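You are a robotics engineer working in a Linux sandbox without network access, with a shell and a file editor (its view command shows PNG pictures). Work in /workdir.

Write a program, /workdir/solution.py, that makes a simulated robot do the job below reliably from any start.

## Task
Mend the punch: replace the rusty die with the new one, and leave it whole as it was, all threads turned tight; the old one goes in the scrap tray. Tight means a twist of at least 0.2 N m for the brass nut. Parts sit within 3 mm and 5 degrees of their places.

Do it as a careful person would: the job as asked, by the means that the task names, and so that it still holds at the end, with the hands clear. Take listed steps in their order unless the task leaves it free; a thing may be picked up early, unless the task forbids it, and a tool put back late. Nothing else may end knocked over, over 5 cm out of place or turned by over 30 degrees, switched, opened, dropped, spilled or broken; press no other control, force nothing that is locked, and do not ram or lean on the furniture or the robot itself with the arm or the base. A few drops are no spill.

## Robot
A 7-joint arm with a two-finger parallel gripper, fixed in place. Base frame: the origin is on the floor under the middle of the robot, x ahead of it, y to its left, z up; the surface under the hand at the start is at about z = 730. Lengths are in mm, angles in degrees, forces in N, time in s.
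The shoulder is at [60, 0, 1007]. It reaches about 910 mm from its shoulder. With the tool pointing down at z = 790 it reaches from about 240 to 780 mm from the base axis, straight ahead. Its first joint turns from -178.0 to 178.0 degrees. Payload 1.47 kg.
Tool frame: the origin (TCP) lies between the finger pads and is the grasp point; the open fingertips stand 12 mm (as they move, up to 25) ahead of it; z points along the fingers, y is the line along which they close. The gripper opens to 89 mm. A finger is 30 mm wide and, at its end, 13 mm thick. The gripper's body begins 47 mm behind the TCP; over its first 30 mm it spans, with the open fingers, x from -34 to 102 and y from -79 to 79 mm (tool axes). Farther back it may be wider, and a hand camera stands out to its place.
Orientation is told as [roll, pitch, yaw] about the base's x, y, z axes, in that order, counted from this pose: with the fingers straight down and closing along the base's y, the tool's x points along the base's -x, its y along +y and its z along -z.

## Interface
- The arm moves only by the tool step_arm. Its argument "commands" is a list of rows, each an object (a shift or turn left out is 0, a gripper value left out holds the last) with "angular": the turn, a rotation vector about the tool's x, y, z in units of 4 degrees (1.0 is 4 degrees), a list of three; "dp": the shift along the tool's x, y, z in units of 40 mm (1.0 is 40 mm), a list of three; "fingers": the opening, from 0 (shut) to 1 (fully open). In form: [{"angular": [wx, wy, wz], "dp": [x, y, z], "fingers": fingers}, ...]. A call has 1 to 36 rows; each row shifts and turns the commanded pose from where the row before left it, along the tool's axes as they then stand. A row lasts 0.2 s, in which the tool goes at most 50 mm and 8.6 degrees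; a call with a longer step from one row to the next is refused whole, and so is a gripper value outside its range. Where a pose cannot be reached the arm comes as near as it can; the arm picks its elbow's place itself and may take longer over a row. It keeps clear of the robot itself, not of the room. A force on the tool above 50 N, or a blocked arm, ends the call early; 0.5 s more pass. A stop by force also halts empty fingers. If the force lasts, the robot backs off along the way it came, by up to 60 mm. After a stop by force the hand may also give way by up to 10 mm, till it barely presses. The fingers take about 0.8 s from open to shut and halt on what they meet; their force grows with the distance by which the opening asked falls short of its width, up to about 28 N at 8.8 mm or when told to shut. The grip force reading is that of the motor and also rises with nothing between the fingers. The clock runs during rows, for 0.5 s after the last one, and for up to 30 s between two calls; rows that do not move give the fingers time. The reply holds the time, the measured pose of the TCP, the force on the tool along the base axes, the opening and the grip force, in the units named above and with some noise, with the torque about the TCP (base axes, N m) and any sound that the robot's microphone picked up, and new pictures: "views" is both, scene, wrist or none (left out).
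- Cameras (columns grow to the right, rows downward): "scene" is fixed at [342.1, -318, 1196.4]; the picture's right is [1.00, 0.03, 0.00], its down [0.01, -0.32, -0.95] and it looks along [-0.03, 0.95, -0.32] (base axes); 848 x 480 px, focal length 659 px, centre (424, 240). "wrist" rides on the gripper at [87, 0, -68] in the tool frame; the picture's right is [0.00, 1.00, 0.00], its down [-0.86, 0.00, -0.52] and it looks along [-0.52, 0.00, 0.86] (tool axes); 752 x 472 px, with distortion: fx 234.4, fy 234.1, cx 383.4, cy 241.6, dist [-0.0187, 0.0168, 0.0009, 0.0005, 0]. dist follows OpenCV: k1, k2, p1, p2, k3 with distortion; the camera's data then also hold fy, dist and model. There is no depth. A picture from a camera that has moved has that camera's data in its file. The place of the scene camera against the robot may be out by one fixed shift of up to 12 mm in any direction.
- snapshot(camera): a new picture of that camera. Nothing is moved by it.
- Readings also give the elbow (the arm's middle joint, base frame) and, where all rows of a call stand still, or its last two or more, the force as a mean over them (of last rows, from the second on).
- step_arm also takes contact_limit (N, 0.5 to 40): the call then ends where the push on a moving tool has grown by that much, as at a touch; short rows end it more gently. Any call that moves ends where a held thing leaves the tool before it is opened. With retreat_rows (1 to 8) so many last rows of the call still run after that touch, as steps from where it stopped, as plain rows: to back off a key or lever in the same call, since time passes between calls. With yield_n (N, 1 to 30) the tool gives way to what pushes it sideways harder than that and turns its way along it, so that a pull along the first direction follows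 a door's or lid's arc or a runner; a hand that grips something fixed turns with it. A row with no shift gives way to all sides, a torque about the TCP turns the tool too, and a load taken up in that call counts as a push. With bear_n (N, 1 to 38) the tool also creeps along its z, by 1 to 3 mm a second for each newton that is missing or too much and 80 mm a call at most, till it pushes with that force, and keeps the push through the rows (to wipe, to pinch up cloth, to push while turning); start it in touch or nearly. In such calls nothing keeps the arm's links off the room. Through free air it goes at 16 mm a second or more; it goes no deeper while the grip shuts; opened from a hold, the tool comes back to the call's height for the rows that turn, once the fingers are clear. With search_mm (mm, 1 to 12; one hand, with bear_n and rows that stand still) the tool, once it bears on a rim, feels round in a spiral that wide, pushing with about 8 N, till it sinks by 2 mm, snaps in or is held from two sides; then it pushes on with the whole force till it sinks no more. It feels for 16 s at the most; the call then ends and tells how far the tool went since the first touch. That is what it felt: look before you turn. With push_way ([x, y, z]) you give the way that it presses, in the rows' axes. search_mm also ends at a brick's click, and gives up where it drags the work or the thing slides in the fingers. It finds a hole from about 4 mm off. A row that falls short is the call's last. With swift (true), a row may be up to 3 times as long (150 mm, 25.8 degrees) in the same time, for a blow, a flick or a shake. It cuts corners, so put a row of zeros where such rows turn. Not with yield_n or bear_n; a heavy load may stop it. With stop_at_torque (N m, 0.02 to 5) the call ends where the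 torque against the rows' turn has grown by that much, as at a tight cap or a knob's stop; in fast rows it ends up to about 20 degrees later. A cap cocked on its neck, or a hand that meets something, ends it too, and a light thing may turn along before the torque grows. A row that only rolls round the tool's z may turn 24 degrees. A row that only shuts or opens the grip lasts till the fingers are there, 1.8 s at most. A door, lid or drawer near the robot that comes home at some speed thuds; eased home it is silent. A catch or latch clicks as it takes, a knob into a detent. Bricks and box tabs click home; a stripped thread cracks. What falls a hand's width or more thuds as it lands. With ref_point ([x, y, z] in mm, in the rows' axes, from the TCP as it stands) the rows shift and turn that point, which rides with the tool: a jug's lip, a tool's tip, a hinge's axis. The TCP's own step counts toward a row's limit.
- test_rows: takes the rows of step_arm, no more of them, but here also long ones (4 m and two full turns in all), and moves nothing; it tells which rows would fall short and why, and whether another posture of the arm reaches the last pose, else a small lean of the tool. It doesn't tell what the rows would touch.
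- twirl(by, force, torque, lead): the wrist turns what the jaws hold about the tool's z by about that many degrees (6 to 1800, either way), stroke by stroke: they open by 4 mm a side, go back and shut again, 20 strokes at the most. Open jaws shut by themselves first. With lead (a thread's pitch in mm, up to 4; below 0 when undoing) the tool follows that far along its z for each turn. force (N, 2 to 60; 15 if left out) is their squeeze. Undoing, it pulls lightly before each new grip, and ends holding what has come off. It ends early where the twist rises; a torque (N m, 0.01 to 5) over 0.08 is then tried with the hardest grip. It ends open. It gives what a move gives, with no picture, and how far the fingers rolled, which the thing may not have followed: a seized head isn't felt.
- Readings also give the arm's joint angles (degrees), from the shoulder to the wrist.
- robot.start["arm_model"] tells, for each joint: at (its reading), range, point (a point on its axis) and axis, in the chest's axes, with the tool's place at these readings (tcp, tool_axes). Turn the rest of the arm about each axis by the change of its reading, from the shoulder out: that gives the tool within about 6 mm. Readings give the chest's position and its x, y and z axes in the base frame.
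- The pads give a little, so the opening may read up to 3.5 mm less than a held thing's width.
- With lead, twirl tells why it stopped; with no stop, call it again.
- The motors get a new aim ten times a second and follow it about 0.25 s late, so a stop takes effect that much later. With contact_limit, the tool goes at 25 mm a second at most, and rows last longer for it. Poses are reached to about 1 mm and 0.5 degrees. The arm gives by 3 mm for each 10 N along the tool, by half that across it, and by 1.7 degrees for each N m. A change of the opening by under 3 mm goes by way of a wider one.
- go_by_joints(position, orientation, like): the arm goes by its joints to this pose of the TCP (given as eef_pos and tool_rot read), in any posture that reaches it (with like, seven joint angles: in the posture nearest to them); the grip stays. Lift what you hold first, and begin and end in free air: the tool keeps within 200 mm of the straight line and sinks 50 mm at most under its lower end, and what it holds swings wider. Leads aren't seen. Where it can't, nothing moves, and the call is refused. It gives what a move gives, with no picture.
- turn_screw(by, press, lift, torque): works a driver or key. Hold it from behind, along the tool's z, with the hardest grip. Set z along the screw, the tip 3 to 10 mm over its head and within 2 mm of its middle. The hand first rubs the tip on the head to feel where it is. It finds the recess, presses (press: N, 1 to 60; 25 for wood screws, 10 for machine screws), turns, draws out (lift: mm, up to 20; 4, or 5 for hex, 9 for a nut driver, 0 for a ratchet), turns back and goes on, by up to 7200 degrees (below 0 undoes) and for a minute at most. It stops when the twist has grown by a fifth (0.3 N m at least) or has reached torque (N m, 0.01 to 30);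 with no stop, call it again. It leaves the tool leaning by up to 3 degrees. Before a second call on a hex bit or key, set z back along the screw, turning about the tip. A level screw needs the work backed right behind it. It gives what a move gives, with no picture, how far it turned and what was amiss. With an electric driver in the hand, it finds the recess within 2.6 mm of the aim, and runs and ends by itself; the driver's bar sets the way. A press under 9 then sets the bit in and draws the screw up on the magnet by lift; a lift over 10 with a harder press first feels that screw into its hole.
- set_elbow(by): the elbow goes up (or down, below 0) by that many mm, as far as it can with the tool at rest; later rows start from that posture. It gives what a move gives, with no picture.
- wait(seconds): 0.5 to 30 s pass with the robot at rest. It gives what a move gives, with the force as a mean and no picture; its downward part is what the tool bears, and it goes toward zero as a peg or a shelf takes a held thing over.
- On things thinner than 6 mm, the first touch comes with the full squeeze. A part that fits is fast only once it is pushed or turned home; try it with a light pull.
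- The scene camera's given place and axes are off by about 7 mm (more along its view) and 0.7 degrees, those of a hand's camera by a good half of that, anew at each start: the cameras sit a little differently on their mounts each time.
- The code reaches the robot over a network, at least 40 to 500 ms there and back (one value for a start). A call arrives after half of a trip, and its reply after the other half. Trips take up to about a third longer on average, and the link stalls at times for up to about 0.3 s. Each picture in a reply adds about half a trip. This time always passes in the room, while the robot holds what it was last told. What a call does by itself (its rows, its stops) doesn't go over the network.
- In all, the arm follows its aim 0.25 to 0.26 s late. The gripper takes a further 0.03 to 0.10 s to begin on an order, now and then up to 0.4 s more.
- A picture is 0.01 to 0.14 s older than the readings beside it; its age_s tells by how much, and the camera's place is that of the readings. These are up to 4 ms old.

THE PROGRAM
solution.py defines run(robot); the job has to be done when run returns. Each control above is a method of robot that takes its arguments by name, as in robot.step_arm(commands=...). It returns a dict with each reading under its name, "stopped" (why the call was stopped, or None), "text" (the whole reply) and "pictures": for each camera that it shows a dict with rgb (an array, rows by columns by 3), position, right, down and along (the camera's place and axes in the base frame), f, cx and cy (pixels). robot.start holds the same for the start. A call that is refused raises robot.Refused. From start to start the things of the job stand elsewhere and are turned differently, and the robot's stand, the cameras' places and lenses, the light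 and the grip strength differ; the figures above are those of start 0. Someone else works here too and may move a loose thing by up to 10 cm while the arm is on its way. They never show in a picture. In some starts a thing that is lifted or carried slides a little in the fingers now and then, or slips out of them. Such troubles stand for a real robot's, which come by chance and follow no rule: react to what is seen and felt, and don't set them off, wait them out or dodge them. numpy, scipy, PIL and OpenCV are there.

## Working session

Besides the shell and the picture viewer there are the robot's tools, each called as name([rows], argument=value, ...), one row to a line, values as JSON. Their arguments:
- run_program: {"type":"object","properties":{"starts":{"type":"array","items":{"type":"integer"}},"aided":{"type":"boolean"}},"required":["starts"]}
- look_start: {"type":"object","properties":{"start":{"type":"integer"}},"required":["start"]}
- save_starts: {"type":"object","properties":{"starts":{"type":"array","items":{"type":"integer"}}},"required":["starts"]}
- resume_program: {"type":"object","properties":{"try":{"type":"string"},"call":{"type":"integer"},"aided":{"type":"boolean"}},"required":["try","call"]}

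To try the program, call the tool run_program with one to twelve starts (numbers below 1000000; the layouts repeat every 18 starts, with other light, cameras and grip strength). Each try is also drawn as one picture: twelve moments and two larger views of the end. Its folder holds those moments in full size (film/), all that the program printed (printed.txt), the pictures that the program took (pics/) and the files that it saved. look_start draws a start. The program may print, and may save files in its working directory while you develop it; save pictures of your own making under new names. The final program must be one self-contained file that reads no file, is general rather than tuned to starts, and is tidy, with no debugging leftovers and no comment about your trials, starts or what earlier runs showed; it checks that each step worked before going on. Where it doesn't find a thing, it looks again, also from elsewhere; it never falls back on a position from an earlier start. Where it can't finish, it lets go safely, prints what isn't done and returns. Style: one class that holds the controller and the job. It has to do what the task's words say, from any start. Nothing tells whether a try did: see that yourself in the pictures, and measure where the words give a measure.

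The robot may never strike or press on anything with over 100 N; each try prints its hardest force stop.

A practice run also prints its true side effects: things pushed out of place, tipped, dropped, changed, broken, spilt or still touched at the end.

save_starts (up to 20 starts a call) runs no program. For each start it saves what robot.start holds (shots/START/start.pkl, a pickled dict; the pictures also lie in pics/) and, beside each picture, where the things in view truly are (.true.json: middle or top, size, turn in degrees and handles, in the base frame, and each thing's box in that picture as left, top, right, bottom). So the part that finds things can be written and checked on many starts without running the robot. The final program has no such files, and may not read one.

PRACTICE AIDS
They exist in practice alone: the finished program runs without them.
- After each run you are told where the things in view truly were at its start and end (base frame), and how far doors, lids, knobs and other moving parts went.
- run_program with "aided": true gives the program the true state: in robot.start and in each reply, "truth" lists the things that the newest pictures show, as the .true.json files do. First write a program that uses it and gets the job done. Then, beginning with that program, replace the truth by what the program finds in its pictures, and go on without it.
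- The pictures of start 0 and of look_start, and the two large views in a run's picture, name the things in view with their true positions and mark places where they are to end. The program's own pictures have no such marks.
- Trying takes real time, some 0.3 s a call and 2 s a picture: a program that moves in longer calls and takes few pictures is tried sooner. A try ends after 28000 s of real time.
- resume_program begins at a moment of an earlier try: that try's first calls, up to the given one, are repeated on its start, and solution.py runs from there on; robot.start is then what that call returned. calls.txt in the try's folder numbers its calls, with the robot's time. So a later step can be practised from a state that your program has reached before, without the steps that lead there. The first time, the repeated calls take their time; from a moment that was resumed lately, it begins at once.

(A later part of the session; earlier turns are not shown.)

```bash
cd /workdir && sed -n 420,972p p2.py
```

```text
                part.place, part.astray = found.place, False
                return
        raise RuntimeError(f'the {part.name} is not to be seen')

    def approach(self, part, hand_for, height):
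        """Hover over a thing that has just been seen from there; returns the hand's pose at it."""
        enough = 0.6
        for _ in range(8):
            if part.astray:
                self.retrieve(part)
                enough -= 0.08  # several views now agree on the place
            self.travel(lifted(hand_for(), height))
            view = self.look()
            found = resting_fit(view, part.shape, [part.place])
            if found.score < SURE:
                found = best_of([found, self.detect(view, part, part.place[:3, 3], 150)])
            if found.score < enough:
                part.astray = True
                continue
            part.place = found.place
            goal = hand_for()
            if gap(goal, self.hand) < 8 and abs(self.spin_to(goal)[0]) < 15:
                return goal
        raise RuntimeError(f'the {part.name} cannot be located')

    def measure_hold(self):
        """See how the part sits in the fingers now: it may have slid, or swung about its grip."""
        view, shape = self.look(past_held=False), self.held.shape
        seen = fit([view], shape, self.hand @ self.hold)
        for enough, slides, sags, swings in ((1, [0], [0], [0]), (0.8, (0, -7, 7), (0, -5), (0, -12, 12)),
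                                             (0.55, range(-36, 37, 12), [-3], range(-90, 91, 15))):
            if seen.score < enough:
                guesses = (pose((0, 0, z - 15), (0, swing, 0)) @ pose((x, 0, 15)) @ self.hold
                           for x, z, swing in product(slides, sags, swings))
                moved = best_of(fit([view], shape, self.hand @ guess, SLIDING) for guess in guesses)
                if moved.score > seen.score + 0.05:
                    seen = moved
        if seen.score > 0.55:
            self.hold = inv(self.hand) @ seen.place
        if norm(lean_of(self.hold)) > 15:
            raise InterruptedError(f'the {self.held.name} has swung round in the fingers')

    # ------------------------------------------------------------------------ handling parts

    def grasp_pose(self, part):
        turns = (0, 180) if part.shape.turn else range(0, 360, 30)
        place = part.place
        if not part.shape.turn:
            place = place @ level(yaw=yaw_of(self.punch) - yaw_of(place))
        return self.easiest([place @ level(z=part.shape.grip, yaw=turn) for turn in turns],
                            part.shape.width + 14, part)

    def close_on(self, part, width):
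        """Shut the fingers and check that they hold something of this width."""
        self.set_fingers(0)
        if not -3.5 < self.opening - width < 2:
            part.astray = True
            raise InterruptedError(f'the fingers missed the {part.name}')
        self.held, self.hold, self.span = part, inv(self.hand) @ part.place, self.opening
        if not part.shape.turn:
            self.hold = self.hold @ level(yaw=-yaw_of(self.hold))

    def pick(self, part):
        self.set_fingers(89)
        goal = self.approach(part, lambda: self.grasp_pose(part), 40)
        self.set_fingers(part.shape.width + 14)
        self.settle(goal @ level(z=part.shape.face - part.shape.grip + 30))
        if self.lower(goal, 5) > 7:
            part.astray = True
            raise InterruptedError(f'the fingers met something above the {part.name}')
        if self.state['stopped']:
            self.rise(1.5)
        self.close_on(part, part.shape.width)
        self.lift_clear()

    def lift_clear(self):
        """Draw the held part straight up, off the posts or out of the nest."""
        points = apply(self.hand @ self.hold, self.held.shape.hull)
        top = self.hand[2, 3] + max((self.height_at(points, 7) + 6 - points[:, 2]).max(), 12)
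        for _ in range(4):
            if self.hand[2, 3] > top - 2 or self.rise(top - self.hand[2, 3]):
                return
        raise RuntimeError(f'the {self.held.name} is stuck')

    def hover(self, place, height):
        """Bring the held part over a place; returns the pose of the hand that puts it there."""
        self.travel(lifted(place @ inv(self.hold), height))
        self.measure_hold()
        return place @ inv(self.hold)

    def set_down(self, goal, floor=BENCH, slack=7):
        """Lower the held part from above the goal onto a floor at this height, and let go."""
        goal = self.within_reach(goal)
        goal = lifted(goal, floor - apply(goal, self.load_points())[:, 2].min())
        self.move(lifted(goal, self.hand[2, 3] - goal[2, 3]))
        early = self.lower(lifted(goal, -50), 3) - 50
        if early > slack:
            self.wood &= norm((self.map_points() - goal[:3, 3])[..., :2], axis=-1) > 30
            self.hold = lifted(self.hold, -early)  # or else the part hangs lower than is known
            self.rise(15)
            raise InterruptedError(f'something is in the way of the {self.held.name}')
        self.let_go(self.opening + 12)
        self.move(self.within_reach(self.hand @ level(z=36)), 5, contact_limit=14)

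    def park(self):
        """Stand the held part on a free place of the bench."""
        part = self.held
        turn = wrap(yaw_of(self.hand @ self.hold) - yaw_of(self.site))
        yaw = yaw_of(self.site) + (180 * round(turn / 180) if part.shape.turn else turn)
        spot = self.free_spot([level(yaw=yaw) @ inv(self.hold)], 36) @ self.hold
        self.set_down(self.hover(spot, 20))
        part.place = level(*part.place[:2, 3], BENCH, yaw_of(part.place))

    def tray_pose(self, hold):
        """The pose of the hand that brings a part, held like this, to the floor of the tray."""
        return self.easiest([self.tray.place @ level(z=6, yaw=turn) @ inv(hold)
                             for turn in range(0, 360, 90)], min(self.opening + 30, 89))

    def in_tray(self, part):
        found = self.detect(self.look(), part, self.tray.place[:3, 3], 60, BENCH + 4)
        if found.score > 0.6 and inside(box(45, 35), (inv(self.tray.place) @ found.place)[:2, 3]):
            part.place = found.place
        else:
            part.astray = True
        return not part.astray

    def scrap(self):
        """Lay the held part into the tray and see that it lies there."""
        part = self.held
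        self.approach(self.tray, lambda: self.tray_pose(self.hold), 70)
        self.measure_hold()
        self.set_down(self.tray_pose(self.hold), BENCH + 4)
        self.set_fingers(89)
        self.rise(30)
        if not self.in_tray(part):
            raise InterruptedError(f'the {part.name} is not seen in the tray')

    def enter(self, place, entry):
        """Hold the part just above the height at which it meets its guides."""
        part = self.held
        goal = self.hover(place, entry + 8)
        offset = self.hold[:3, 3] + UP * part.shape.grip
        if norm(lean_of(self.hold)) > 6 or abs(offset[0]) > 5 or not -5 < offset[2] < 2:
            raise InterruptedError(f'the {part.name} needs a better grip')
        self.settle(lifted(goal, entry + 2.5))
        return goal

    def push_home(self, goal, force, slack):
        """Go down the guides, feeling for them where the part catches."""
        short = self.lower(lifted(goal, -2), force) - 2
        for _ in range(2):
            if short < slack:
                return
            self.send([{}] * 3, bear_n=force, search_mm=3)
            short = self.hand[2, 3] - goal[2, 3]
            if short >= slack:
                short = self.lower(lifted(self.hand, -short - 2), force) - 2
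        if short >= slack:
            self.lift_clear()
            raise InterruptedError(f'the {self.held.name} does not go in')

    def insert(self, entry):
        """Put the held part in its place in the punch and see that it lies there."""
        part = self.held
        self.push_home(self.enter(part.home, entry), 7, 2)
        self.let_go(self.opening + 12)
        self.rise(40)
        self.set_fingers(89)
        found = resting_fit(self.look(), part.shape, [part.home])
        error = inv(part.home) @ found.place
        part.place = found.place
        if found.score < 0.6 or norm(error[:3, 3]) > 2.6 or norm(rotation_of(error)) > 4:
            part.astray = True
            raise InterruptedError(f'the {part.name} does not lie in its place')

    def transfer(self, part, deliver, *arguments):
        """Take a part and deliver it, starting over after each mishap."""
        for attempt in range(10):
            try:
                if attempt and self.held:
                    self.lay_down()
                if not self.held:
                    self.pick(part)
                return deliver(*arguments)
            except InterruptedError as mishap:
                self.recover(mishap)
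        raise RuntimeError(f'the {part.name} could not be put in its place')

    def recover(self, mishap):
        print(f'Trying again: {mishap}.')
        if not self.held:
            self.set_fingers(self.opening + 10)
            self.rise(30)

    # ------------------------------------------------------------------------ fallen parts

    def retrieve(self, part):
        """Find a thing that has gone astray, and see that it stands upright and free."""
        for _ in range(6):
            self.search(part)
            if part is self.tray:
                return
            if part.shape.reversible and part.place[2, 2] < 0:
                part.place = part.place @ pose(2 * part.shape.middle, (180, 0, 0))
            if norm(lean_of(part.place)) < 7:
                if part.place[2, 3] < BENCH + 3:
                    part.place = level(*part.place[:2, 3], BENCH, yaw_of(part.place))
                if self.grip_crowding(self.grasp_pose(part), part.shape.width, part) < 1:
                    return
            self.take_as_it_lies(part)
            self.lay_down()
        raise RuntimeError(f'the {part.name} cannot be stood upright')

    @staticmethod
    def best_pitch(shape, hold):
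        """The pitch of the hand that does most to right a part held like this, and its cost.

        What cannot be stood upright at once is stood on its end, to be gripped anew.
        """
        ends = np.cross((0, 1, 0), hold[:3, 2]) if not shape.turn else hold[:3, 0]
        aims = [(hold[:3, 2], 0, 1), (ends, 30, 4), (-ends, 30, 4)]
        aims += [(-hold[:3, 2], 0, 1)] * shape.reversible
        choices = [(200.0, 0.0)]
        for (x, y, z), extra, weight in aims:
            if np.hypot(x, z) > 0.9:
                needed = np.degrees(np.arctan2(-x, z))
                pitch = np.clip(needed, *PITCHES)
                choices.append((extra + weight * abs(needed - pitch), pitch))
        return min(choices)

    @staticmethod
    def pinches(part):
        """The lines along which fingers can close on a part: direction, middle, width and cost."""
        shape, height = part.shape, part.shape.hull[:, 2].max()
        across = np.cross(UP, part.place[:3, 2]) @ part.place[:3, :3]
        lines = [(UP, UP * height / 2, height, 0)]
        for body, cost in zip(shape.solids[::3], (0, 25)):  # the main solid, and a knob
            yaws = (0, 90)
            if len(body.outline) > 4:
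                yaws = np.degrees(np.arctan2(across[1], across[0])) + np.arange(0, 180, 20)
            for axis in (level(yaw=yaw)[:3, 0] for yaw in yaws):
                lines.append((axis, body.corners.mean(0), np.ptp(body.corners @ axis), cost))
        shifts = (0, -0.3, 0.3) if shape.turn else (0,)
        return [(side * axis, middle + shift * shape.hull[:, 0].max() * np.array([1, 0, 0]), width,
                 cost + 60 * abs(shift))
                for (axis, middle, width, cost), side, shift in product(lines, (1, -1), shifts)
                if width < 70 and not (shift and (cost or axis[0] > 0.5))]

    def grips(self, part):
        """Ways to take a part however it lies, the best first: the hand's pose and the width."""
        result = []
        for axis, middle, width, extra in self.pinches(part):
            closing, middle = part.place[:3, :3] @ axis, apply(part.place, middle)
            if abs(closing[2]) > 0.72:
                continue
            frame = (level(*middle, np.degrees(np.arctan2(-closing[0], closing[1])))
                     @ pose(turn=(np.degrees(np.arcsin(closing[2])), 0, 0)))
            for pitch in np.linspace(*PITCHES, 12):
                hand = frame @ pose(turn=(0, pitch, 0))
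                cost, final = self.best_pitch(part.shape, inv(hand) @ part.place)
                cost += extra + abs(pitch) / 6 + abs(final) / 10 + 20 * abs(closing[2])
                for x, depth in product((0, -4, 4, -8, 8), (12, 16, 19, 21, 23, 25)):
                    result.append((cost + 1.5 * abs(x) + (depth - 12) ** 2 / 6,
                                   hand @ level(x, 0, depth), width))
        return [grip[1:] for grip in sorted(result, key=lambda grip: grip[0])]

    def grip_crowding(self, hand, width, part):
        """How near the hand comes to other things on its way to a grip, and as it shuts."""
        return sum(self.crowding(hand @ level(z=back), width + spare, part)
                   for back, spare in ((25, 12), (0, 12), (0, -4)))

    def best_grip(self, part):
        """The best grip for which there is room, or else the least crowded one."""
        crowded = []
        for hand, width in self.grips(part):
            if apply(hand, hand_hull(round(width + 12))[0])[:, 2].min() < BENCH + 0.5:
                continue
            x, y, z = apply(inv(hand) @ part.place, part.shape.hull).T
            if z.max() > 43 or np.any((abs(x) < 16) & (abs(y) > width / 2 + 1.5) & (z > -25)):
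                continue  # the part itself is in the way of the palm or the fingers
            if self.stretch(hand) > REACH or norm(lean_of(hand)) > 30 and self.strained(hand):
                continue
            crowding = self.grip_crowding(hand, width, part)
            if crowding == 0:
                return hand, width
            crowded.append((crowding, hand, width))
        if not crowded:
            raise RuntimeError(f'the {part.name} lies out of reach')
        return min(crowded, key=lambda grip: grip[0])[1:]

    def take_as_it_lies(self, part):
        hand, width = self.best_grip(part)
        self.set_fingers(width + 12)
        self.swing(hand @ level(z=50))
        self.move(hand @ level(z=50), 8, contact_limit=8)
        self.settle(hand @ level(z=50))
        self.move(hand, 4, contact_limit=5)
        self.close_on(part, width)
        self.lift_clear()

    def lay_down(self):
        """Put the held part on a free place, turned as far toward upright as the hand can."""
        part, pitch = self.held, self.best_pitch(self.held.shape, self.hold)[1]
        spot = self.free_spot([level(yaw=yaw) @ pose(turn=(0, pitch, 0))
                               for yaw in yaw_of(self.site) + np.arange(0, 360, 30)], 60)
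        self.swing(lifted(spot, 20))
        self.set_down(spot, slack=np.inf)
        self.travel(upright(self.hand))
        self.set_fingers(89)
        part.astray = True

    # ------------------------------------------------------------------------ the nuts

    def centre_on(self, nut, rise=0.0):
        """The level hand pose at a nut on its post, turned as the hand is now."""
        return level(*nut.home[:2, 3], nut.home[2, 3] + NUT.grip + rise, yaw_of(self.hand))

    def wind(self, wrist):
        """Roll the hand until the wrist joint is near this angle."""
        self.send(self.roll_rows(self.wrist_angle - wrist, 23))

    def regrip(self, nut, wrist, rise=0.0):
        self.let_go(NUT_OPENING)
        self.wind(wrist)
        self.move(self.centre_on(nut, rise))
        self.set_fingers(0)
        if self.opening < NUT.width - 4:
            nut.astray = True
            raise InterruptedError('the nut is no longer on its post')

    def braced_stroke(self, nut, press):
        """Undo a nut that slips in the fingers.

        With the hand tilted and one fingertip pressed on the head beside the nut, that finger
        bears on the knurl harder than the gripper alone can squeeze.
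        """
        side = np.sign((inv(self.punch) @ nut.home)[0, 3])
        pivot = {'ref_point': [0, 0, 18]}

        def axes():
            along = -side * level(yaw=yaw_of(self.hand))[:3, 0]
            return np.array([along, np.cross(UP, along), UP])

        def step(shift, turn):
            to_hand = self.hand[:3, :3].T @ axes().T
            return self.row(to_hand @ shift, to_hand @ turn)

        start = level(*self.centre_on(nut, 2)[:3, 3], yaw_of(self.punch) - 95)
        self.move(start)
        self.settle(start)
        self.send([step((0, 0, 0), (-3, 4, 0)), {'fingers': 0}, {}], **pivot)
        for count in range(20):
            force = axes() @ self.state['force']
            offset = axes() @ (apply(self.hand, -18 * UP) - nut.home[:3, 3])
            along = 0.3 * (force[0] - 0.7 * press) if 4 <= count <= 6 else 0.9 * (3 - offset[0])
            shift = along, 0.15 * force[1], np.clip(0.35 * (force[2] - press), -5, 5)
            if not self.send([step(shift, (0, 0, 5 * (count >= 6)))], **pivot):
                break
        self.relax()
        self.set_fingers(NUT_OPENING)
        self.relax()
        self.move(self.centre_on(nut, 2))

    def relax(self):
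        """Give way until nothing pushes on the hand."""
        for _ in range(5):
            if norm(self.state['force']) < 3:
                break
            self.send([self.row(self.hand[:3, :3].T @ self.state['force'] / 3)])

    def loosen(self, nut):
        for press in (0, 20, 24, 28, 28):
            if press:
                self.braced_stroke(nut, press)
            else:
                self.regrip(nut, 110)
                self.send(self.roll_rows(75, 5))
            self.regrip(nut, max(self.wrist_angle, -60))
            if self.send(self.roll_rows(42, 6), stop_at_torque=0.14):
                return
            self.set_fingers(NUT_OPENING)
        raise RuntimeError('a nut is too tight for the fingers')

    def feel_top(self, nut):
        """The hand's height when its fingertips rest on a nut, on both sides of the post."""
        self.let_go(NUT_OPENING)
        self.move(self.centre_on(nut, 28))
        self.set_fingers(12)
        self.lower(self.centre_on(nut, 6), 2)
        self.send([{}] * 6, bear_n=4)
        height = self.hand[2, 3]
        self.move(lifted(self.hand, 7))
        self.set_fingers(NUT_OPENING)
        return height

    def go_to_nut(self, nut):
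        self.set_fingers(NUT_OPENING)
        self.travel(self.centre_on(nut, 28))

    def straddle(self, nut, rise=0.0):
        """Bring the open fingers down on both sides of a nut."""
        self.settle(self.centre_on(nut, rise + 17))
        if self.lower(self.centre_on(nut, rise), 5) > 4:
            self.rise(8)
            self.settle(self.centre_on(nut, rise + 17))
            if self.lower(self.centre_on(nut, rise), 5) > 4:
                raise RuntimeError('the fingers do not pass over a nut')

    def unscrew(self, nut, rise=0.0):
        """Turn a loose nut, which stands that much above its seat, off its post and hold it."""
        for _ in range(14):
            self.regrip(nut, 145, min(rise, 8.5))
            self.send(self.roll_rows(STROKE, 23, LEAD))
            rise += LEAD
            if rise > 7 and self.rise(8, 5):
                nut.place = self.hand @ level(z=-NUT.grip)
                self.close_on(nut, NUT.width)
                return self.lift_clear()
        raise RuntimeError('a nut does not come off')

    def take_off(self, nut):
        """Note how high a nut stands, unscrew it and leave it on the bench."""
        self.go_to_nut(nut)
        nut.seated = self.feel_top(nut)
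        self.straddle(nut)
        self.loosen(nut)
        try:
            self.unscrew(nut)
        except InterruptedError as mishap:
            self.recover(mishap)
        self.transfer(nut, self.park)

    def screw_on(self):
        """Start the held nut on its post and turn it down to just above its seat.

        A nut that went further on its own would lever the head up at the other post.
        """
        nut = self.held
        self.travel(self.centre_on(nut, 25))
        self.wind(-145)
        place = level(*nut.home[:3, 3], yaw_of(self.hand @ self.hold))
        self.push_home(lifted(self.enter(place, 14), 9), 4, 2.5)
        for tolerance in (0.45, 0.45, 0.45, 0.45, 0.8, 1.2):
            rise = self.feel_top(nut) - nut.seated
            if rise < -3:
                nut.astray = True
                raise InterruptedError('a nut has not stayed on its post')
            if rise < tolerance:
                nut.place = nut.home
                return
            self.straddle(nut, rise)
            depth = 0.92 * (rise - 0.2)
            strokes = int(np.ceil(depth / LEAD))
            for count in range(strokes):
                self.regrip(nut, -145, rise - depth * count / strokes)
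                self.send(self.roll_rows(-360 * depth / THREAD / strokes, 23, -depth / strokes - 0.5))
        self.unscrew(nut, rise)
        raise InterruptedError('a nut does not run down its thread')

    def tighten(self, nut):
        """Do a nut up until it bears more than the torque asked, and on as far as the grip holds."""
        self.go_to_nut(nut)
        self.straddle(nut)
        for torque in (0.28, 0.28, 0.28, 0.25, 0.23):
            self.regrip(nut, -90)
            self.send(self.roll_rows(-108, 3), stop_at_torque=torque)
            if 'torque' in (self.state['stopped'] or ''):
                self.send(self.roll_rows(-36, 3))
                self.set_fingers(NUT_OPENING)
                self.rise(28)
                return
        raise RuntimeError('a nut does not get tight')

    def tighten_nuts(self):
        for nut in self.nuts * 2:
            self.tighten(nut)

    # ------------------------------------------------------------------------ the whole job

    def prepare(self):
        views = self.find_punch()
        self.add('punch', BASE)
        self.add('guides', GUIDES)
        self.add('chute', CHUTE)
        self.rusty = self.add('rusty die', RUSTY_DIE, level(z=22))
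        self.pad = self.add('pad', PAD, level(z=40))
        self.head = self.add('head', HEAD, level(z=43))
        self.nuts = [self.add('nut', NUT, level(x, 0, 66)) for x in POSTS]
        self.die = self.add('new die', NEW_DIE, level(z=22), astray=True)
        self.tray = self.add('scrap tray', TRAY, astray=True)
        for part, view in product((self.die, self.tray), views):
            if part.astray:
                found = self.detect(view, part, self.punch[:3, 3], 420)
                if found.score > 0.82:
                    part.place, part.astray = found.place, False
        self.map_bench(views)
        for part in (self.tray, self.die):
            if part.astray:
                self.retrieve(part)
                self.map_bench(views)

    def inspect(self):
        """See that the old die is still in the tray and the punch whole, and take the hand away."""
        self.set_fingers(89)
        self.approach(self.tray, lambda: self.tray_pose(level(z=-RUSTY_DIE.grip)), 70)
        if not self.in_tray(self.rusty):
            self.transfer(self.rusty, self.scrap)
        for yaw in (90, 0, 180):
            self.travel(self.site @ level(0, 0, 165, yaw))
            if fit([self.look()], PUNCH, self.punch).score > SURE:
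                return
        raise RuntimeError('the punch does not look as it did')

    def steps(self):
        return [('finding the parts', self.prepare),
                ('taking off the first nut', lambda: self.take_off(self.nuts[0])),
                ('taking off the second nut', lambda: self.take_off(self.nuts[1])),
                ('taking off the head', lambda: self.transfer(self.head, self.park)),
                ('taking off the pad', lambda: self.transfer(self.pad, self.park)),
                ('scrapping the rusty die', lambda: self.transfer(self.rusty, self.scrap)),
                ('fitting the new die', lambda: self.transfer(self.die, self.insert, 9)),
                ('fitting the pad', lambda: self.transfer(self.pad, self.insert, 40)),
                ('fitting the head', lambda: self.transfer(self.head, self.insert, 26)),
                ('fitting the first nut', lambda: self.transfer(self.nuts[0], self.screw_on)),
                ('fitting the second nut', lambda: self.transfer(self.nuts[1], self.screw_on)),
                ('tightening the nuts', self.tighten_nuts),
                ('the last check', self.inspect)]

    def withdraw(self):
        """Put down what is held, and lift the open hand clear."""
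        with suppress(InterruptedError, RuntimeError, self.robot.Refused):
            if self.held:
                self.park()
        with suppress(InterruptedError, self.robot.Refused):
            if self.held:
                self.lower(lifted(self.hand, -150), 3)
            self.let_go(self.opening + 9)
            self.rise(60)

    def run(self):
        steps = self.steps()
        for number, (_, step) in enumerate(steps):
            try:
                step()
            except (InterruptedError, RuntimeError, self.robot.Refused) as problem:
                self.withdraw()
                print(f'Stopped: {problem}. Not done: {", ".join(name for name, _ in steps[number:])}.')
                return
        print('The punch has its new die, and the rusty one is in the scrap tray.')


def run(robot):
    PunchRepair(robot).run()
```

```bash
cd /workdir && sed -n 318,365p p1.py; cat dev.py; cat exp_drop.py; cat t17.py; cat mk.py; cat sr.py; cat sm.py; ls runs | tail -30
```

```text
    glare = green > 248  # clipped, and so yellower than it looks
    return {'red': warm > 0.6, 'blue': yellow < -0.25,
            'green': (warm < -0.06) & (yellow > 0.02) & (green < 160),
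            'brass': (abs(warm - 0.2) < 0.3) & ((yellow > 0.55) | glare & (blue < 205)),
            'wood': ((warm > 0.07) | (red > 248)) & (warm < 0.25) & (yellow < 0.42) & (green > 45)
            & ((yellow > 0.15) | glare & (blue < min(1.4 * light.blue, 251))),
            'rust': (warm > 0.27) & (warm < 0.9) & (yellow > 0.1) & (yellow < 0.7),
            'steel': (abs(warm) < 0.13) & (abs(yellow + 0.02) < 0.17) & (green > 36)}


def make_view(picture, light, cover=()):
    """A picture with its camera. The cover lists solids that may block the view, with their pose."""
    camera = pose(picture['position'])
    camera[:3, :3] = np.array([picture['right'], picture['down'], picture['along']]).T
    rgb = np.asarray(picture['rgb'], np.float32)
    return Record(rgb=rgb, masks=colour_masks(rgb, light), camera=camera, mount=np.eye(4),
                  cover=list(cover), dist=picture.get('dist', np.zeros(5)),
                  focal=np.array([picture['f'], picture.get('fy', picture['f'])]),
                  centre=np.array([picture['cx'], picture['cy']]))


def altered(view, **changes):
    return Record(**{**vars(view), **changes})


def eye_of(view):
    return (view.camera @ view.mount)[:3, 3]


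def project(view, points, mount=None):
    local = apply(inv(view.camera @ (view.mount if mount is None else mount)), points)
    depth = np.maximum(local[..., 2], 1.0)
    x, y = np.clip(local[..., 0] / depth, -3, 3), np.clip(local[..., 1] / depth, -3, 3)
    k1, k2, p1, p2, k3 = view.dist
    square = x * x + y * y
    radial = 1 + square * (k1 + square * (k2 + square * k3))
    bent = np.stack([x * radial + 2 * p1 * x * y + p2 * (square + 2 * x * x),
                     y * radial + p1 * (square + 2 * y * y) + 2 * p2 * x * y], -1)
    return np.where(local[..., 2:] > 1, bent * view.focal + view.centre, -100.0)


def sample(image, pixels):
    """The image at a two-dimensional array of pixel positions."""
    return cv2.remap(np.asarray(image, np.float32), pixels.astype(np.float32), None,
                     cv2.INTER_LINEAR)


def in_sight(view, points, cover=()):


# ======== development logging (not part of the final program) ========
import pickle, sys, traceback, time
LOG=open('log.txt','w'); SHOTS=[]; CALLS=[0]; SNAP={}
def _ps(T): return 'None' if T is None else '(%.1f,%.1f,%.1f|%.1f,t%.1f)'%(*T[:3,3],yaw_of(T),norm(lean_of(T)))
def _rel(job,T): return _ps(T if job.punch is None or T is None else inv(job.punch)@T)
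def log(*a): print(*a,file=LOG,flush=True)
def _stack(): return '.'.join([f.name for f in traceback.extract_stack() if hasattr(PunchRepair,f.name) and f.name not in('run','send','follow','transfer','move','steps')][-3:])
class Spy:
    def __init__(s,r): s.r=r; s.start=r.start; s.Refused=r.Refused; s.job=None
    def step_arm(s,**k):
        o=s.r.step_arm(**k); CALLS[0]+=1; j=s.job; j.state=o
        log('#%d'%CALLS[0],o['clock'],_stack(),'n%d'%len(k['commands']),_rel(j,j.hand),'F',*o.get('mean force',o['force']),'Tz',o['torque'][2],'w',o['gripper_width'],'q13',round(o['joint angles'][0]),round(o['joint angles'][2]),'q7',round(o['joint angles'][6]),('STOP '+o['stopped'].split('; the comm')[0][:110].replace('stopped in ','').replace('the force on the tool changed by as much as was asked','touch')) if o['stopped'] else '',*[x[:200] for x in o['text'].split('\n') if x.startswith(('sound','heard','search','felt','it ')) or 'microphone' in x])
        if 'wrist' in (o.get('pictures') or {}):
            p=dict(o['pictures']['wrist']); SHOTS.append({'tag':'%d %s'%(CALLS[0],_stack()),'cam':'wrist','pic':p,'truth':o.get('truth'),'eef_pos':o['eef_pos'],'tool_rot':o['tool_rot'],'w':o['gripper_width'],'mount':j.mount,'punch':j.punch,'light':j.light,'hold':j.hold if j.held else None})
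            log('  PIC',len(SHOTS)-1,*[t['name'].replace('punch ','').replace('stripper ','').replace('brass ','')+_rel(j,level(*t['centre'][:2],t.get('foot_top_z',t['centre'][2:])[0],t['yaw'])).replace('t0.0','t%s'%t.get('tilt')) for t in o.get('truth') or [] if 'centre' in t and t['name'] not in('leaflet',) and norm(np.array(t['centre'][:2])-o['eef_pos'][:2])<(100 if 'around' in _stack() else 30)])
        return o
    def set_elbow(s,**k):
        o=s.r.set_elbow(**k); CALLS[0]+=1; j=s.job; j.state=o; log('#%d'%CALLS[0],o['clock'],_stack(),'ELBOW',k,_rel(j,j.hand),o['joint angles'],o['elbow'],o['stopped'],o['text'].split('clock')[0][:200]); return o
    def __getattr__(s,n): return getattr(s.r,n)
def _wrap(name,fmt):
    f=getattr(PunchRepair,name)
    def g(self,*a,**k):
        o=f(self,*a,**k); log('  >',name,fmt(self,a,o)); return o
    setattr(PunchRepair,name,g)
_wrap('survey',lambda j,a,o:(len(o),j.light,_ps(j.punch),np.round([*j.mount[:3,3],*rotation_of(j.mount)],2).tolist()))
_wrap('detect',lambda j,a,o:(a[1].name,a[4:],_rel(j,o.place),round(float(o.score),2)))
_wrap('measure_hold',lambda j,a,o:(_ps(j.hold),_rel(j,j.hand@j.hold)))
_wrap('approach',lambda j,a,o:(a[0].name,_rel(j,a[0].place)))
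_wrap('look_around',lambda j,a,o:(a[0].name,_rel(j,o.place),round(float(o.score),2)))
_wrap('best_grip',lambda j,a,o:(a[0].name,_rel(j,o[0]),o[1],'hold',_ps(inv(o[0])@a[0].place),np.round(j.best_pitch(a[0].shape,inv(o[0])@a[0].place),1).tolist(),'crowd %.1f'%j.crowding(o[0],o[1]+12,a[0])))
_wrap('free_spot',lambda j,a,o:_rel(j,o))
_wrap('feel_top',lambda j,a,o:round(o-730,2))
_wrap('recover',lambda j,a,o:str(a[0]))
for _n in ('resting_fit','fit'):
    def _mk(f,n):
        def g(*a,**k):
            o=f(*a,**k); c=sys._getframe(1).f_code.co_name
            if c in ('approach','insert','measure_hold','survey','inspect','check'): log('  >',n,c,_rel(JOB[0],o.place),round(float(o.score),2))
            return o
        return g
    globals()[_n]=_mk(globals()[_n],_n)
JOB=[None]
STATES={}; RESUME=None
#RESUME
_SH=dict(BASE=BASE,GUIDES=GUIDES,CHUTE=CHUTE,NUT=NUT,HEAD=HEAD,PAD=PAD,NEW_DIE=NEW_DIE,RUSTY_DIE=RUSTY_DIE,TRAY=TRAY)
def _save(j,k):
    for t in j.things: t.key=[n for n,v in _SH.items() if v is t.shape][0]
    STATES[k]=(CALLS[0],pickle.dumps({a:b for a,b in vars(j).items() if a not in('robot','state')})); log('== step',k,'at call',CALLS[0])
def run(robot):
    s=Spy(robot); first=0
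    if RESUME:
        import base64,zlib
        first,CALLS[0],blob=pickle.loads(zlib.decompress(base64.b64decode(RESUME)))
        j=PunchRepair.__new__(PunchRepair); j.__dict__.update(pickle.loads(blob)); j.robot=s; j.state=robot.start
        for t in j.things: t.shape=_SH[t.key]
        for t in j.nuts: t.__dict__.setdefault('seated',730+81+24.8)
    else: j=PunchRepair(s)
    s.job=JOB[0]=j; st=j.steps()
    PunchRepair.steps=lambda self:[(n,(lambda k=k,f=f:(_save(j,k),f()))) for k,(n,f) in enumerate(st) if k>=first]
    try: j.run()
    except Exception: traceback.print_exc(file=sys.stdout)
    finally:
        for x in SHOTS: x['pic']['rgb']=cv2.imencode('.png',x['pic']['rgb'])[1]
        pickle.dump(SHOTS,open('shots.pkl','wb')); pickle.dump(STATES,open('states.pkl','wb'))
        if j.things: cv2.imwrite('map.png',np.dstack([j.wood*255,np.clip(j.clutter-730,0,255),np.clip((j.height_at(j.map_points(),0)-730)*2.8,0,255)]).astype(np.uint8)[::-1])


# ======== practice only: let go of the carried part now and then, to exercise the recovery ========
_rng=np.random.default_rng(); _DROPS={'n':0}; _send=PunchRepair.send
def _dropping(self,rows,**o):
    st=_stack(); moving=self.held and len(rows)>5 and ('travel' in st or 'lift_clear' in st) and 'lay_down' not in st and 'swing' not in st
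    if moving and _DROPS['n']<6 and _DROPS.get(self.held.name,0)<(1 if self.held.name=='nut' else 2) and _rng.random()<(0.15 if self.held.name=='nut' else 0.35):
        _DROPS['n']+=1; _DROPS[self.held.name]=_DROPS.get(self.held.name,0)+1
        k=int(_rng.integers(1,min(len(rows),33))) if 'travel' in st else len(rows)-1; log('  > INJECT',self.held.name,k,len(rows))
        rows=rows[:k]+[dict(r,fingers=min((self.opening+12)/89,1)) for r in rows[k:k+2]]
        self.state=self.robot.step_arm(commands=rows)
        self.state=self.robot.step_arm(commands=[self.row(self.hand[2,:3]*20)]*2)
        return _send(self,[{'fingers':0}])
    return _send(self,rows,**o)
PunchRepair.send=_dropping
_steps=PunchRepair.steps
PunchRepair.steps=lambda self:_steps(self)[:9]
# replay look_around detections from logged runs
import time,re,sys
from tv import *
exec(open('p2.py').read())
SH=dict(BASE=BASE,GUIDES=GUIDES,CHUTE=CHUTE,NUT=NUT,HEAD=HEAD,PAD=PAD,NEW_DIE=NEW_DIE,RUSTY_DIE=RUSTY_DIE,TRAY=TRAY)
def job(run,call):
    st=pickle.load(open(f'runs/{run}/states.pkl','rb')); k=max(k for k in st if st[k][0]<=call)
    j=PunchRepair.__new__(PunchRepair); j.__dict__.update(pickle.loads(st[k][1]))
    for t in j.things: t.shape=SH[t.key]
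    if not any(t.key=='GUIDES' for t in j.things): j.add('guides',GUIDES)
    return j,k
def cases(run):
    pics=[];n=0
    for l in open(f'runs/{run}/log.txt'):
        if l[0]=='#': n=int(l.split()[0][1:])
        if l.startswith('  PIC'): pics.append(int(l.split()[1]))
        if '> look_around' in l: yield n,pics[-4:],l.split("'")[1],l.strip()[15:]
if __name__=='__main__':
  for run in sys.argv[1:]:
    S=load(run)
    for n,idx,name,old in cases(run):
        j,k=job(run,n); part=[t for t in j.things if t.name==name]
        part=part[1] if name=='nut' and k in(2,10) else part[0]
        part.astray=True; views=[V(S[i]) for i in idx]; t=time.time()
        f=j.detect_fallen(views,part,views[0].hand[:3,3])
        print(run[4:],n,old,'->',ps(None if f.place is None else inv(j.punch)@f.place),'%.2f'%f.score,'%.0fs'%(time.time()-t),flush=True)
import sys,pickle,base64,zlib,ast
d=open('dev.py').read()
if len(sys.argv)>2:
    k=int(sys.argv[2]); c,b=pickle.load(open(f'runs/{sys.argv[1]}/states.pkl','rb'))[k]; print('resume at call',c)
    d=d.replace('#RESUME','RESUME=%r'%base64.b64encode(zlib.compress(pickle.dumps((k,c,b)))))
s=open('p1.py').read()+open('p2.py').read()+('' if sys.argv[1:]==['final'] else d); ast.parse(s); open('solution.py','w').write(s)
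import sys,glob,re
for r in sorted(glob.glob(f'runs/{sys.argv[1]}*')):
    L=open(r+'/log.txt').read().split('\n'); P=open(r+'/printed.txt').read().strip().split('\n')
    q=[(int(m.group(1)),int(m.group(2))) for l in L for m in [re.search(r'q13 (\S+) (\S+)',l)] if m]
    fm=max((sum(float(x)**2 for x in m.groups())**.5,l.split()[0]+l.split()[2]) for l in L for m in [re.search(r' F (\S+) (\S+) (\S+) Tz',l)] if m and 'braced' not in l)
    print('=====',r[5:],P[-1][:60],'| q1max',max(a for a,b in q),'q3',min(b for a,b in q),max(b for a,b in q),'elbow',sum('ELBOW' in l for l in L),'Fmax %.0f %s'%fm)
    out=''
    for l in L:
        if l.startswith('#'): n=l.split()[0]
        if '> recover' in l: out+='\n  %s %s:'%(n,l[12:].replace('slipped out of the fingers','slip'))
        elif '> look_around' in l: out+=' L'+re.sub(r"\.\d(?=[,|)])",'',l.split("', '")[1].replace("',",'')[:-1])
        elif '> best_grip' in l: out+=' G(t%s %s %s)'%(re.search(r',t([\d.]+)\)',l).group(1),re.search(r'\[.*\]',l).group(0),l.split('crowd ')[1][:-2])
        elif 'passed its' in l or 'blocked' in l: out+=' !!'+n+l[l.find('STOP'):][:70]
    print(out[1:])
import sys,glob,re
for r in sorted(glob.glob(f'runs/{sys.argv[1]}*')):
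    L=open(r+'/log.txt').read().split('\n')
    t=' '.join('S' if 'STOP' in l else '-' for l in L if re.search(r'tighten n36',l))
    tops=[float(l.split()[2]) for l in L if re.search(r'> feel_top \d',l)]
    holds=[re.sub(r'\.0','',l.split("'")[1]) for l in L if "measure_hold ('" in l]
    odd=[h for h in holds if abs(float(h[1:].split(',')[0]))>2.5 or float(h.split('t')[1][:-1])>3]
    fm=max((sum(float(x)**2 for x in m.groups())**.5,l[:60]) for l in L for m in [re.search(r' F (\S+) (\S+) (\S+) Tz',l)] if m and 'braced' not in l)
    low=[l.strip()[2:60] for l in L if re.search(r'> (resting_)?fit (approach|insert|inspect|survey)',l) and float(l.split()[-1])<0.8]
    print(r[5:],'|',t,'|',tops[:2],len(tops),'| braced',sum('braced_stroke n3' in l for l in L),'| Fmax %.0f %s'%(fm[0],fm[1].split()[2]),'|',odd,low)
    n=0
    for l in L:
        if l.startswith('#'): n=l.split()[0]
        if '> recover' in l or 'passed its limit' in l or 'blocked' in l or 'microphone' in l or 'sound' in l or ('STOP' in l and not re.search('touch|torque grew',l)): print('    ',n,l[:220])
037_start0
037_start12
037_start3
037_start7
038_start1000
038_start7
039_start0
039_start1
039_start10
039_start12
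039_start13
039_start2
039_start4
039_start5
039_start6
039_start7
039_start8
039_start9
040_start0
040_start1
040_start11
040_start13
040_start14
040_start15
040_start16
040_start17
040_start2
040_start3
040_start5
040_start9
```

```bash
cd /workdir && export OMP_NUM_THREADS=1; python sr.py 040_start11; python sr.py 040_start17; python t17.py 040_start11 040_start17; grep -n "PIC\|look_around\|INJECT" runs/040_start11/log.txt | tail -30 | cut -c1-220; cat vw.py; cat tv.py
```

```text
===== 040_start11 Stopped: the rusty die is not to be seen. Not done: scrappin | q1max 108 q3 -74 62 elbow 4 Fmax 4 #21take_off.feel_top
  #241 the head slip: L(-0,0,42|-0,t1) 0.92
  #262 the head slip: L(-0,0,42|-0,t1) 0.93
  #301 the pad slip: L(59,-1,27|1,t23) 0.82 G(t0.4 [0.0, -23.3] 0.0) L(327,4,-0|120,t0) 0.88
  #365 the rusty die slip: L(4,8,28|0,t0) 0.87
  #391 the rusty die slip: L(-9,0,25|2,t7) 0.0 L(-5,-0,25|1,t12) 0.0 L(2,0,22|-2,t11) 0.0 L(0,-0,24|-0,t5) 0.0
===== 040_start17 Stopped: the head is not to be seen. Not done: taking off th | q1max 100 q3 -55 60 elbow 5 Fmax 4 #132take_off.feel_top
  #195 the nut slip: L(225,1,14|161,t176) 0.79 L(225,1,14|-109,t179) 0.8 G(t25.0 [30.0, 64.2] 0.0) L(217,-0,-0|73,t0) 0.94
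  #266 the head slip: L(143,-171,43|-154,t155) 0.29 L(-60,-54,74|166,t98) 0.24 L(143,-170,21|24,t91) 0.83 L(73,-49,71|130,t97) 0.22 L(-92,-162,29|174,t108) 0.1
start11 250 'head', '(-0.0,0.1,42.8|-0.4,t1.0)', 0.92) -> (-0.0,0.1,42.8|-0.4,t1.0) 0.92 14s
start11 272 'head', '(-0.1,0.4,42.7|-0.1,t1.0)', 0.93) -> (-0.1,0.4,42.7|-0.1,t1.0) 0.92 8s
start11 311 'pad', '(59.0,-1.4,27.3|1.0,t23.7)', 0.82) -> (59.0,-1.4,27.3|1.0,t23.7) 0.82 6s
start11 338 'pad', '(327.1,4.8,-0.9|120.3,t0.3)', 0.88) -> (327.1,4.8,-0.9|120.3,t0.3) 0.88 6s
start11 376 'rusty die', '(4.6,8.1,28.5|0.6,t0.6)', 0.87) -> (4.6,8.1,28.5|0.6,t0.3) 0.88 4s
start11 402 'rusty die', '(-9.3,0.3,25.7|2.2,t7.8)', 0.0) -> (-9.3,0.3,25.7|2.2,t7.8) 0.00 2s
start11 411 'rusty die', '(-5.2,-0.9,25.0|1.5,t12.2)', 0.0) -> (-5.2,-0.9,25.0|1.5,t12.2) 0.00 2s
start11 422 'rusty die', '(2.2,0.2,22.6|-2.5,t11.1)', 0.0) -> (2.2,0.2,22.6|-2.5,t11.1) 0.00 2s
start11 432 'rusty die', '(0.4,-0.2,24.0|-0.3,t5.1)', 0.0) -> (0.4,-0.2,24.0|-0.3,t5.1) 0.00 2s
start17 204 'nut', '(225.8,1.3,14.0|161.0,t176.9)', 0.79) -> (225.8,1.3,14.0|-92.4,t177.0) 0.80 3s
start17 213 'nut', '(225.8,1.3,14.6|-109.3,t179.2)', 0.8) -> (225.8,1.3,14.6|-41.2,t179.3) 0.80 3s
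start17 240 'nut', '(217.7,-0.2,-0.8|73.4,t0.5)', 0.94) -> (218.0,-0.3,-0.7|-41.3,t1.3) 0.94 3s
start17 276 'head', '(143.8,-171.3,43.9|-154.4,t155.1)', 0.29) -> (143.4,-169.6,21.0|23.9,t89.9) 0.82 33s
start17 286 'head', '(-60.4,-54.5,74.3|166.1,t98.4)', 0.24) -> (-200.0,-163.4,28.6|-4.0,t111.2) 0.09 45s
start17 297 'head', '(143.1,-170.4,21.4|24.0,t91.2)', 0.83) -> (143.1,-170.4,21.4|24.0,t91.2) 0.83 9s
start17 306 'head', '(73.0,-49.9,71.1|130.5,t97.6)', 0.22) -> (77.4,-45.7,69.5|161.9,t105.2) 0.26 36s
start17 316 'head', '(-92.9,-162.6,29.0|174.9,t108.4)', 0.1) -> (103.0,-119.2,78.2|137.8,t64.6) 0.10 31s
517:#413 754.8 search.look_around.travel n5 (219.6,-20.5,174.2|90.2,t0.2) F -0.1 -0.9 0.0 Tz -0.01 w 89.0 q13 106 -74 q7 152 
518:#414 756.6 look_around.travel.raise_elbow ELBOW {'by': 150} (220.0,-20.4,174.2|89.8,t0.1) [46.2, 11.0, -5.7, 114.2, 1.2, 54.9, 175.1] [140.2, 72.6, 1286.7] None 
519:#415 757.5 search.look_around.look n1 (219.8,-20.3,174.0|89.8,t0.0) F 0.02 -0.03 -0.14 Tz -0.02 w 89.0 q13 46 -6 q7 175 
520:  PIC 46 die(177.5,-39.8,0.0|-149.0,t0)
521:#416 765.7 search.look_around.travel n36 (219.7,-19.7,160.1|-21.8,t0.3) F 0.2 0.2 -0.2 Tz -0.01 w 89.0 q13 19 24 q7 -68 
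522:#417 767.3 search.look_around.travel n5 (220.0,-19.6,175.2|-0.1,t0.1) F -0.1 0.8 0.1 Tz -0.01 w 89.0 q13 16 26 q7 -90 
523:#418 768.1 search.look_around.look n1 (220.0,-19.8,174.9|-0.1,t0.1) F 0.12 0.07 -0.55 Tz 0.01 w 89.0 q13 16 26 q7 -90 
524:  PIC 47 die(177.5,-39.8,0.0|-149.0,t0)
525:#419 772.1 search.look_around.travel n16 (220.2,-19.5,175.4|-89.9,t0.4) F -0.5 -0.8 1.2 Tz -0.02 w 89.0 q13 25 17 q7 -1 
526:#420 772.9 search.look_around.look n1 (220.2,-19.6,175.2|-89.8,t0.4) F 0.08 -0.05 0.12 Tz 0.02 w 89.0 q13 25 17 q7 -1 
527:  PIC 48 die(177.5,-39.8,0.0|-149.0,t0)
528:#421 777.1 search.look_around.travel n17 (220.4,-19.6,175.7|-179.9,t0.3) F 0.6 -0.4 -0.7 Tz -0.01 w 89.0 q13 32 9 q7 87 
529:#422 777.9 search.look_around.look n1 (220.5,-19.7,175.5|-179.9,t0.2) F -0.05 -0.18 0.04 Tz 0.02 w 89.0 q13 32 9 q7 87 
530:  PIC 49 die(177.5,-39.8,0.0|-149.0,t0)
531:  > look_around ('rusty die', '(2.2,0.2,22.6|-2.5,t11.1)', 0.0)
532:#423 788.5 search.look_around.travel n36 (11.4,-20.5,148.4|74.8,t0.4) F -0.3 0.0 0.0 Tz -0.02 w 89.0 q13 13 58 q7 -126 
533:#424 790.0 search.look_around.travel n4 (-1.3,-20.3,173.5|89.9,t0.3) F 0.2 -0.3 -0.4 Tz 0.0 w 89.0 q13 12 62 q7 -140 
534:#425 791.4 look_around.travel.raise_elbow ELBOW {'by': 150} (-1.2,-19.8,174.3|89.8,t0.0) [44.6, 17.8, 22.4, 106.4, -7.9, 57.3, -154.4] [140.8, 111.0, 1272.2] None 
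535:#426 792.2 search.look_around.look n1 (-1.3,-20.1,174.1|89.8,t0.0) F -0.18 0.12 -0.06 Tz 0.01 w 89.0 q13 45 23 q7 -154 
536:  PIC 50 nut(-50.2,-99.2,0.0|-137.0,t0)
537:#427 796.2 search.look_around.travel n16 (0.7,-19.3,175.3|0.3,t0.3) F 0.5 -0.8 0.3 Tz -0.01 w 89.0 q13 53 13 q7 -68 
538:#428 797.0 search.look_around.look n1 (0.7,-19.4,175.0|0.3,t0.2) F -0.38 -0.42 -0.31 Tz -0.02 w 89.0 q13 53 13 q7 -68 
539:  PIC 51 nut(-50.2,-99.2,0.0|-137.0,t0) nut(60.2,-99.2,0.0|-159.0,t0)
540:#429 801.3 search.look_around.travel n17 (-0.4,-21.0,174.9|-90.1,t0.3) F -0.2 0.3 0.4 Tz -0.01 w 89.0 q13 65 0 q7 20 
541:#430 802.1 search.look_around.look n1 (-0.2,-21.0,174.7|-90.1,t0.3) F -0.12 -0.01 0.01 Tz 0.04 w 89.0 q13 65 0 q7 20 
542:  PIC 52 nut(-50.2,-99.2,0.0|-137.0,t0) nut(60.2,-99.2,0.0|-159.0,t0)
543:#431 806.2 search.look_around.travel n16 (0.6,-19.3,174.5|179.9,t0.1) F 0.3 0.1 0.0 Tz 0.03 w 89.0 q13 73 -9 q7 108 
544:#432 807.0 search.look_around.look n1 (0.5,-19.4,174.2|179.9,t0.1) F -0.61 0.23 0.07 Tz 0.01 w 89.0 q13 73 -9 q7 108 
545:  PIC 53 nut(-50.2,-99.2,0.0|-137.0,t0) nut(60.2,-99.2,0.0|-159.0,t0)
546:  > look_around ('rusty die', '(0.4,-0.2,24.0|-0.3,t5.1)', 0.0)
import sys,pickle,cv2,numpy as np
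def load(run):
    S=pickle.load(open(f'runs/{run}/shots.pkl','rb'))
    for x in S:
        if x['pic']['rgb'].ndim<3: x['pic']['rgb']=cv2.imdecode(x['pic']['rgb'],1)
    return S
if __name__=='__main__':
    S=load(sys.argv[1]); idx=[int(x) for x in sys.argv[2].split(',')]; sc=float(sys.argv[3]) if len(sys.argv)>3 else 1
    box=[int(x) for x in sys.argv[4].split(',')] if len(sys.argv)>4 else None
    cols=int(sys.argv[5]) if len(sys.argv)>5 else 2
    ims=[]
    for i in idx:
        im=S[i]['pic']['rgb'][:,:,::-1]
        if box: im=im[box[1]:box[3],box[0]:box[2]]
        im=cv2.resize(np.ascontiguousarray(im),None,fx=sc,fy=sc,interpolation=cv2.INTER_CUBIC)
        cv2.putText(im,f"{i} {S[i]['tag']}",(5,20),0,0.6,(0,0,255),2); ims.append(im)
    H=max(i.shape[0] for i in ims);W=max(i.shape[1] for i in ims)
    ims=[cv2.copyMakeBorder(i,0,H-i.shape[0],0,W-i.shape[1],0) for i in ims]
    cols=min(cols,len(ims))
    while len(ims)%cols: ims.append(np.zeros_like(ims[0]))
    cv2.imwrite('v/o.png',np.vstack([np.hstack(ims[r:r+cols]) for r in range(0,len(ims),cols)]))
import time,sys,pickle
from p1 import *
import vw
def load(run):
    S=vw.load(run)
    if S and S[-1].get('punch') is not None:
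        v=V(S[0]); g=apply(S[-1]['punch'],at_height(filling(box(170,120),[box(100,55)],4),0)); g=g[in_sight(v,g)]
        L=light_on(sample(v.rgb,project(v,g[None]))[0])
        for s in S: s['light']=L
    return S
def hand_of(s):
    H=pose(s['eef_pos']); H[:3,:3]=Rotation.from_euler('xyz',s['tool_rot'],degrees=True).as_matrix(); return H
def V(s,mount=None,light=None):
    v=make_view(s['pic'],light or s.get('light') or PLAIN_LIGHT,[(gripper(s['w']),hand_of(s))] if s['cam']=='wrist' else []); v.opening=s['w']; v.hand=hand_of(s)
    mount=s.get('mount') if mount is None else mount
    if mount is not None and s['cam']=='wrist': v.mount=mount
    return v
def ps(T): return 'None' if T is None else '(%.1f,%.1f,%.1f|%.1f,t%.1f)'%(*T[:3,3],yaw_of(T),norm(lean_of(T)))
def ms(M): return np.round([*M[:3,3],*rotation_of(M)],2).tolist()
def draw(v,items,half=None,sc=2):
    im=cv2.resize(v.rgb[:,:,::-1].astype(np.uint8),None,fx=sc,fy=sc,interpolation=cv2.INTER_CUBIC)
    for sh,T in items:
        P,_=visible_edges(v,sh,T)
        for q in project(v,apply(T,P)): cv2.circle(im,tuple(np.round(((q+.5)*sc-.5)*16).astype(int).tolist()),12,(255,0,255),-1,cv2.LINE_AA,4)
    if half:
        c=(project(v,apply(items[0][1],[0,0,items[0][0].face]))*sc).astype(int); im=cv2.getRectSubPix(im,(2*half[0],2*half[1]),(float(c[0]),float(c[1])))
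    return im
def sheet(ims,cols,name='v/o.png'):
    ims=list(ims)
    while len(ims)%cols: ims.append(0*ims[0])
    cv2.imwrite(name,np.vstack([np.hstack(ims[i:i+cols]) for i in range(0,len(ims),cols)]))
STARTS=(1,2,4,6,7,8,9,12,13,15,16,17)
```

```bash
cd /workdir && python vw.py 040_start11 38,39,40,41 1 0,0,752,472 2
```

```text
(no output)
```

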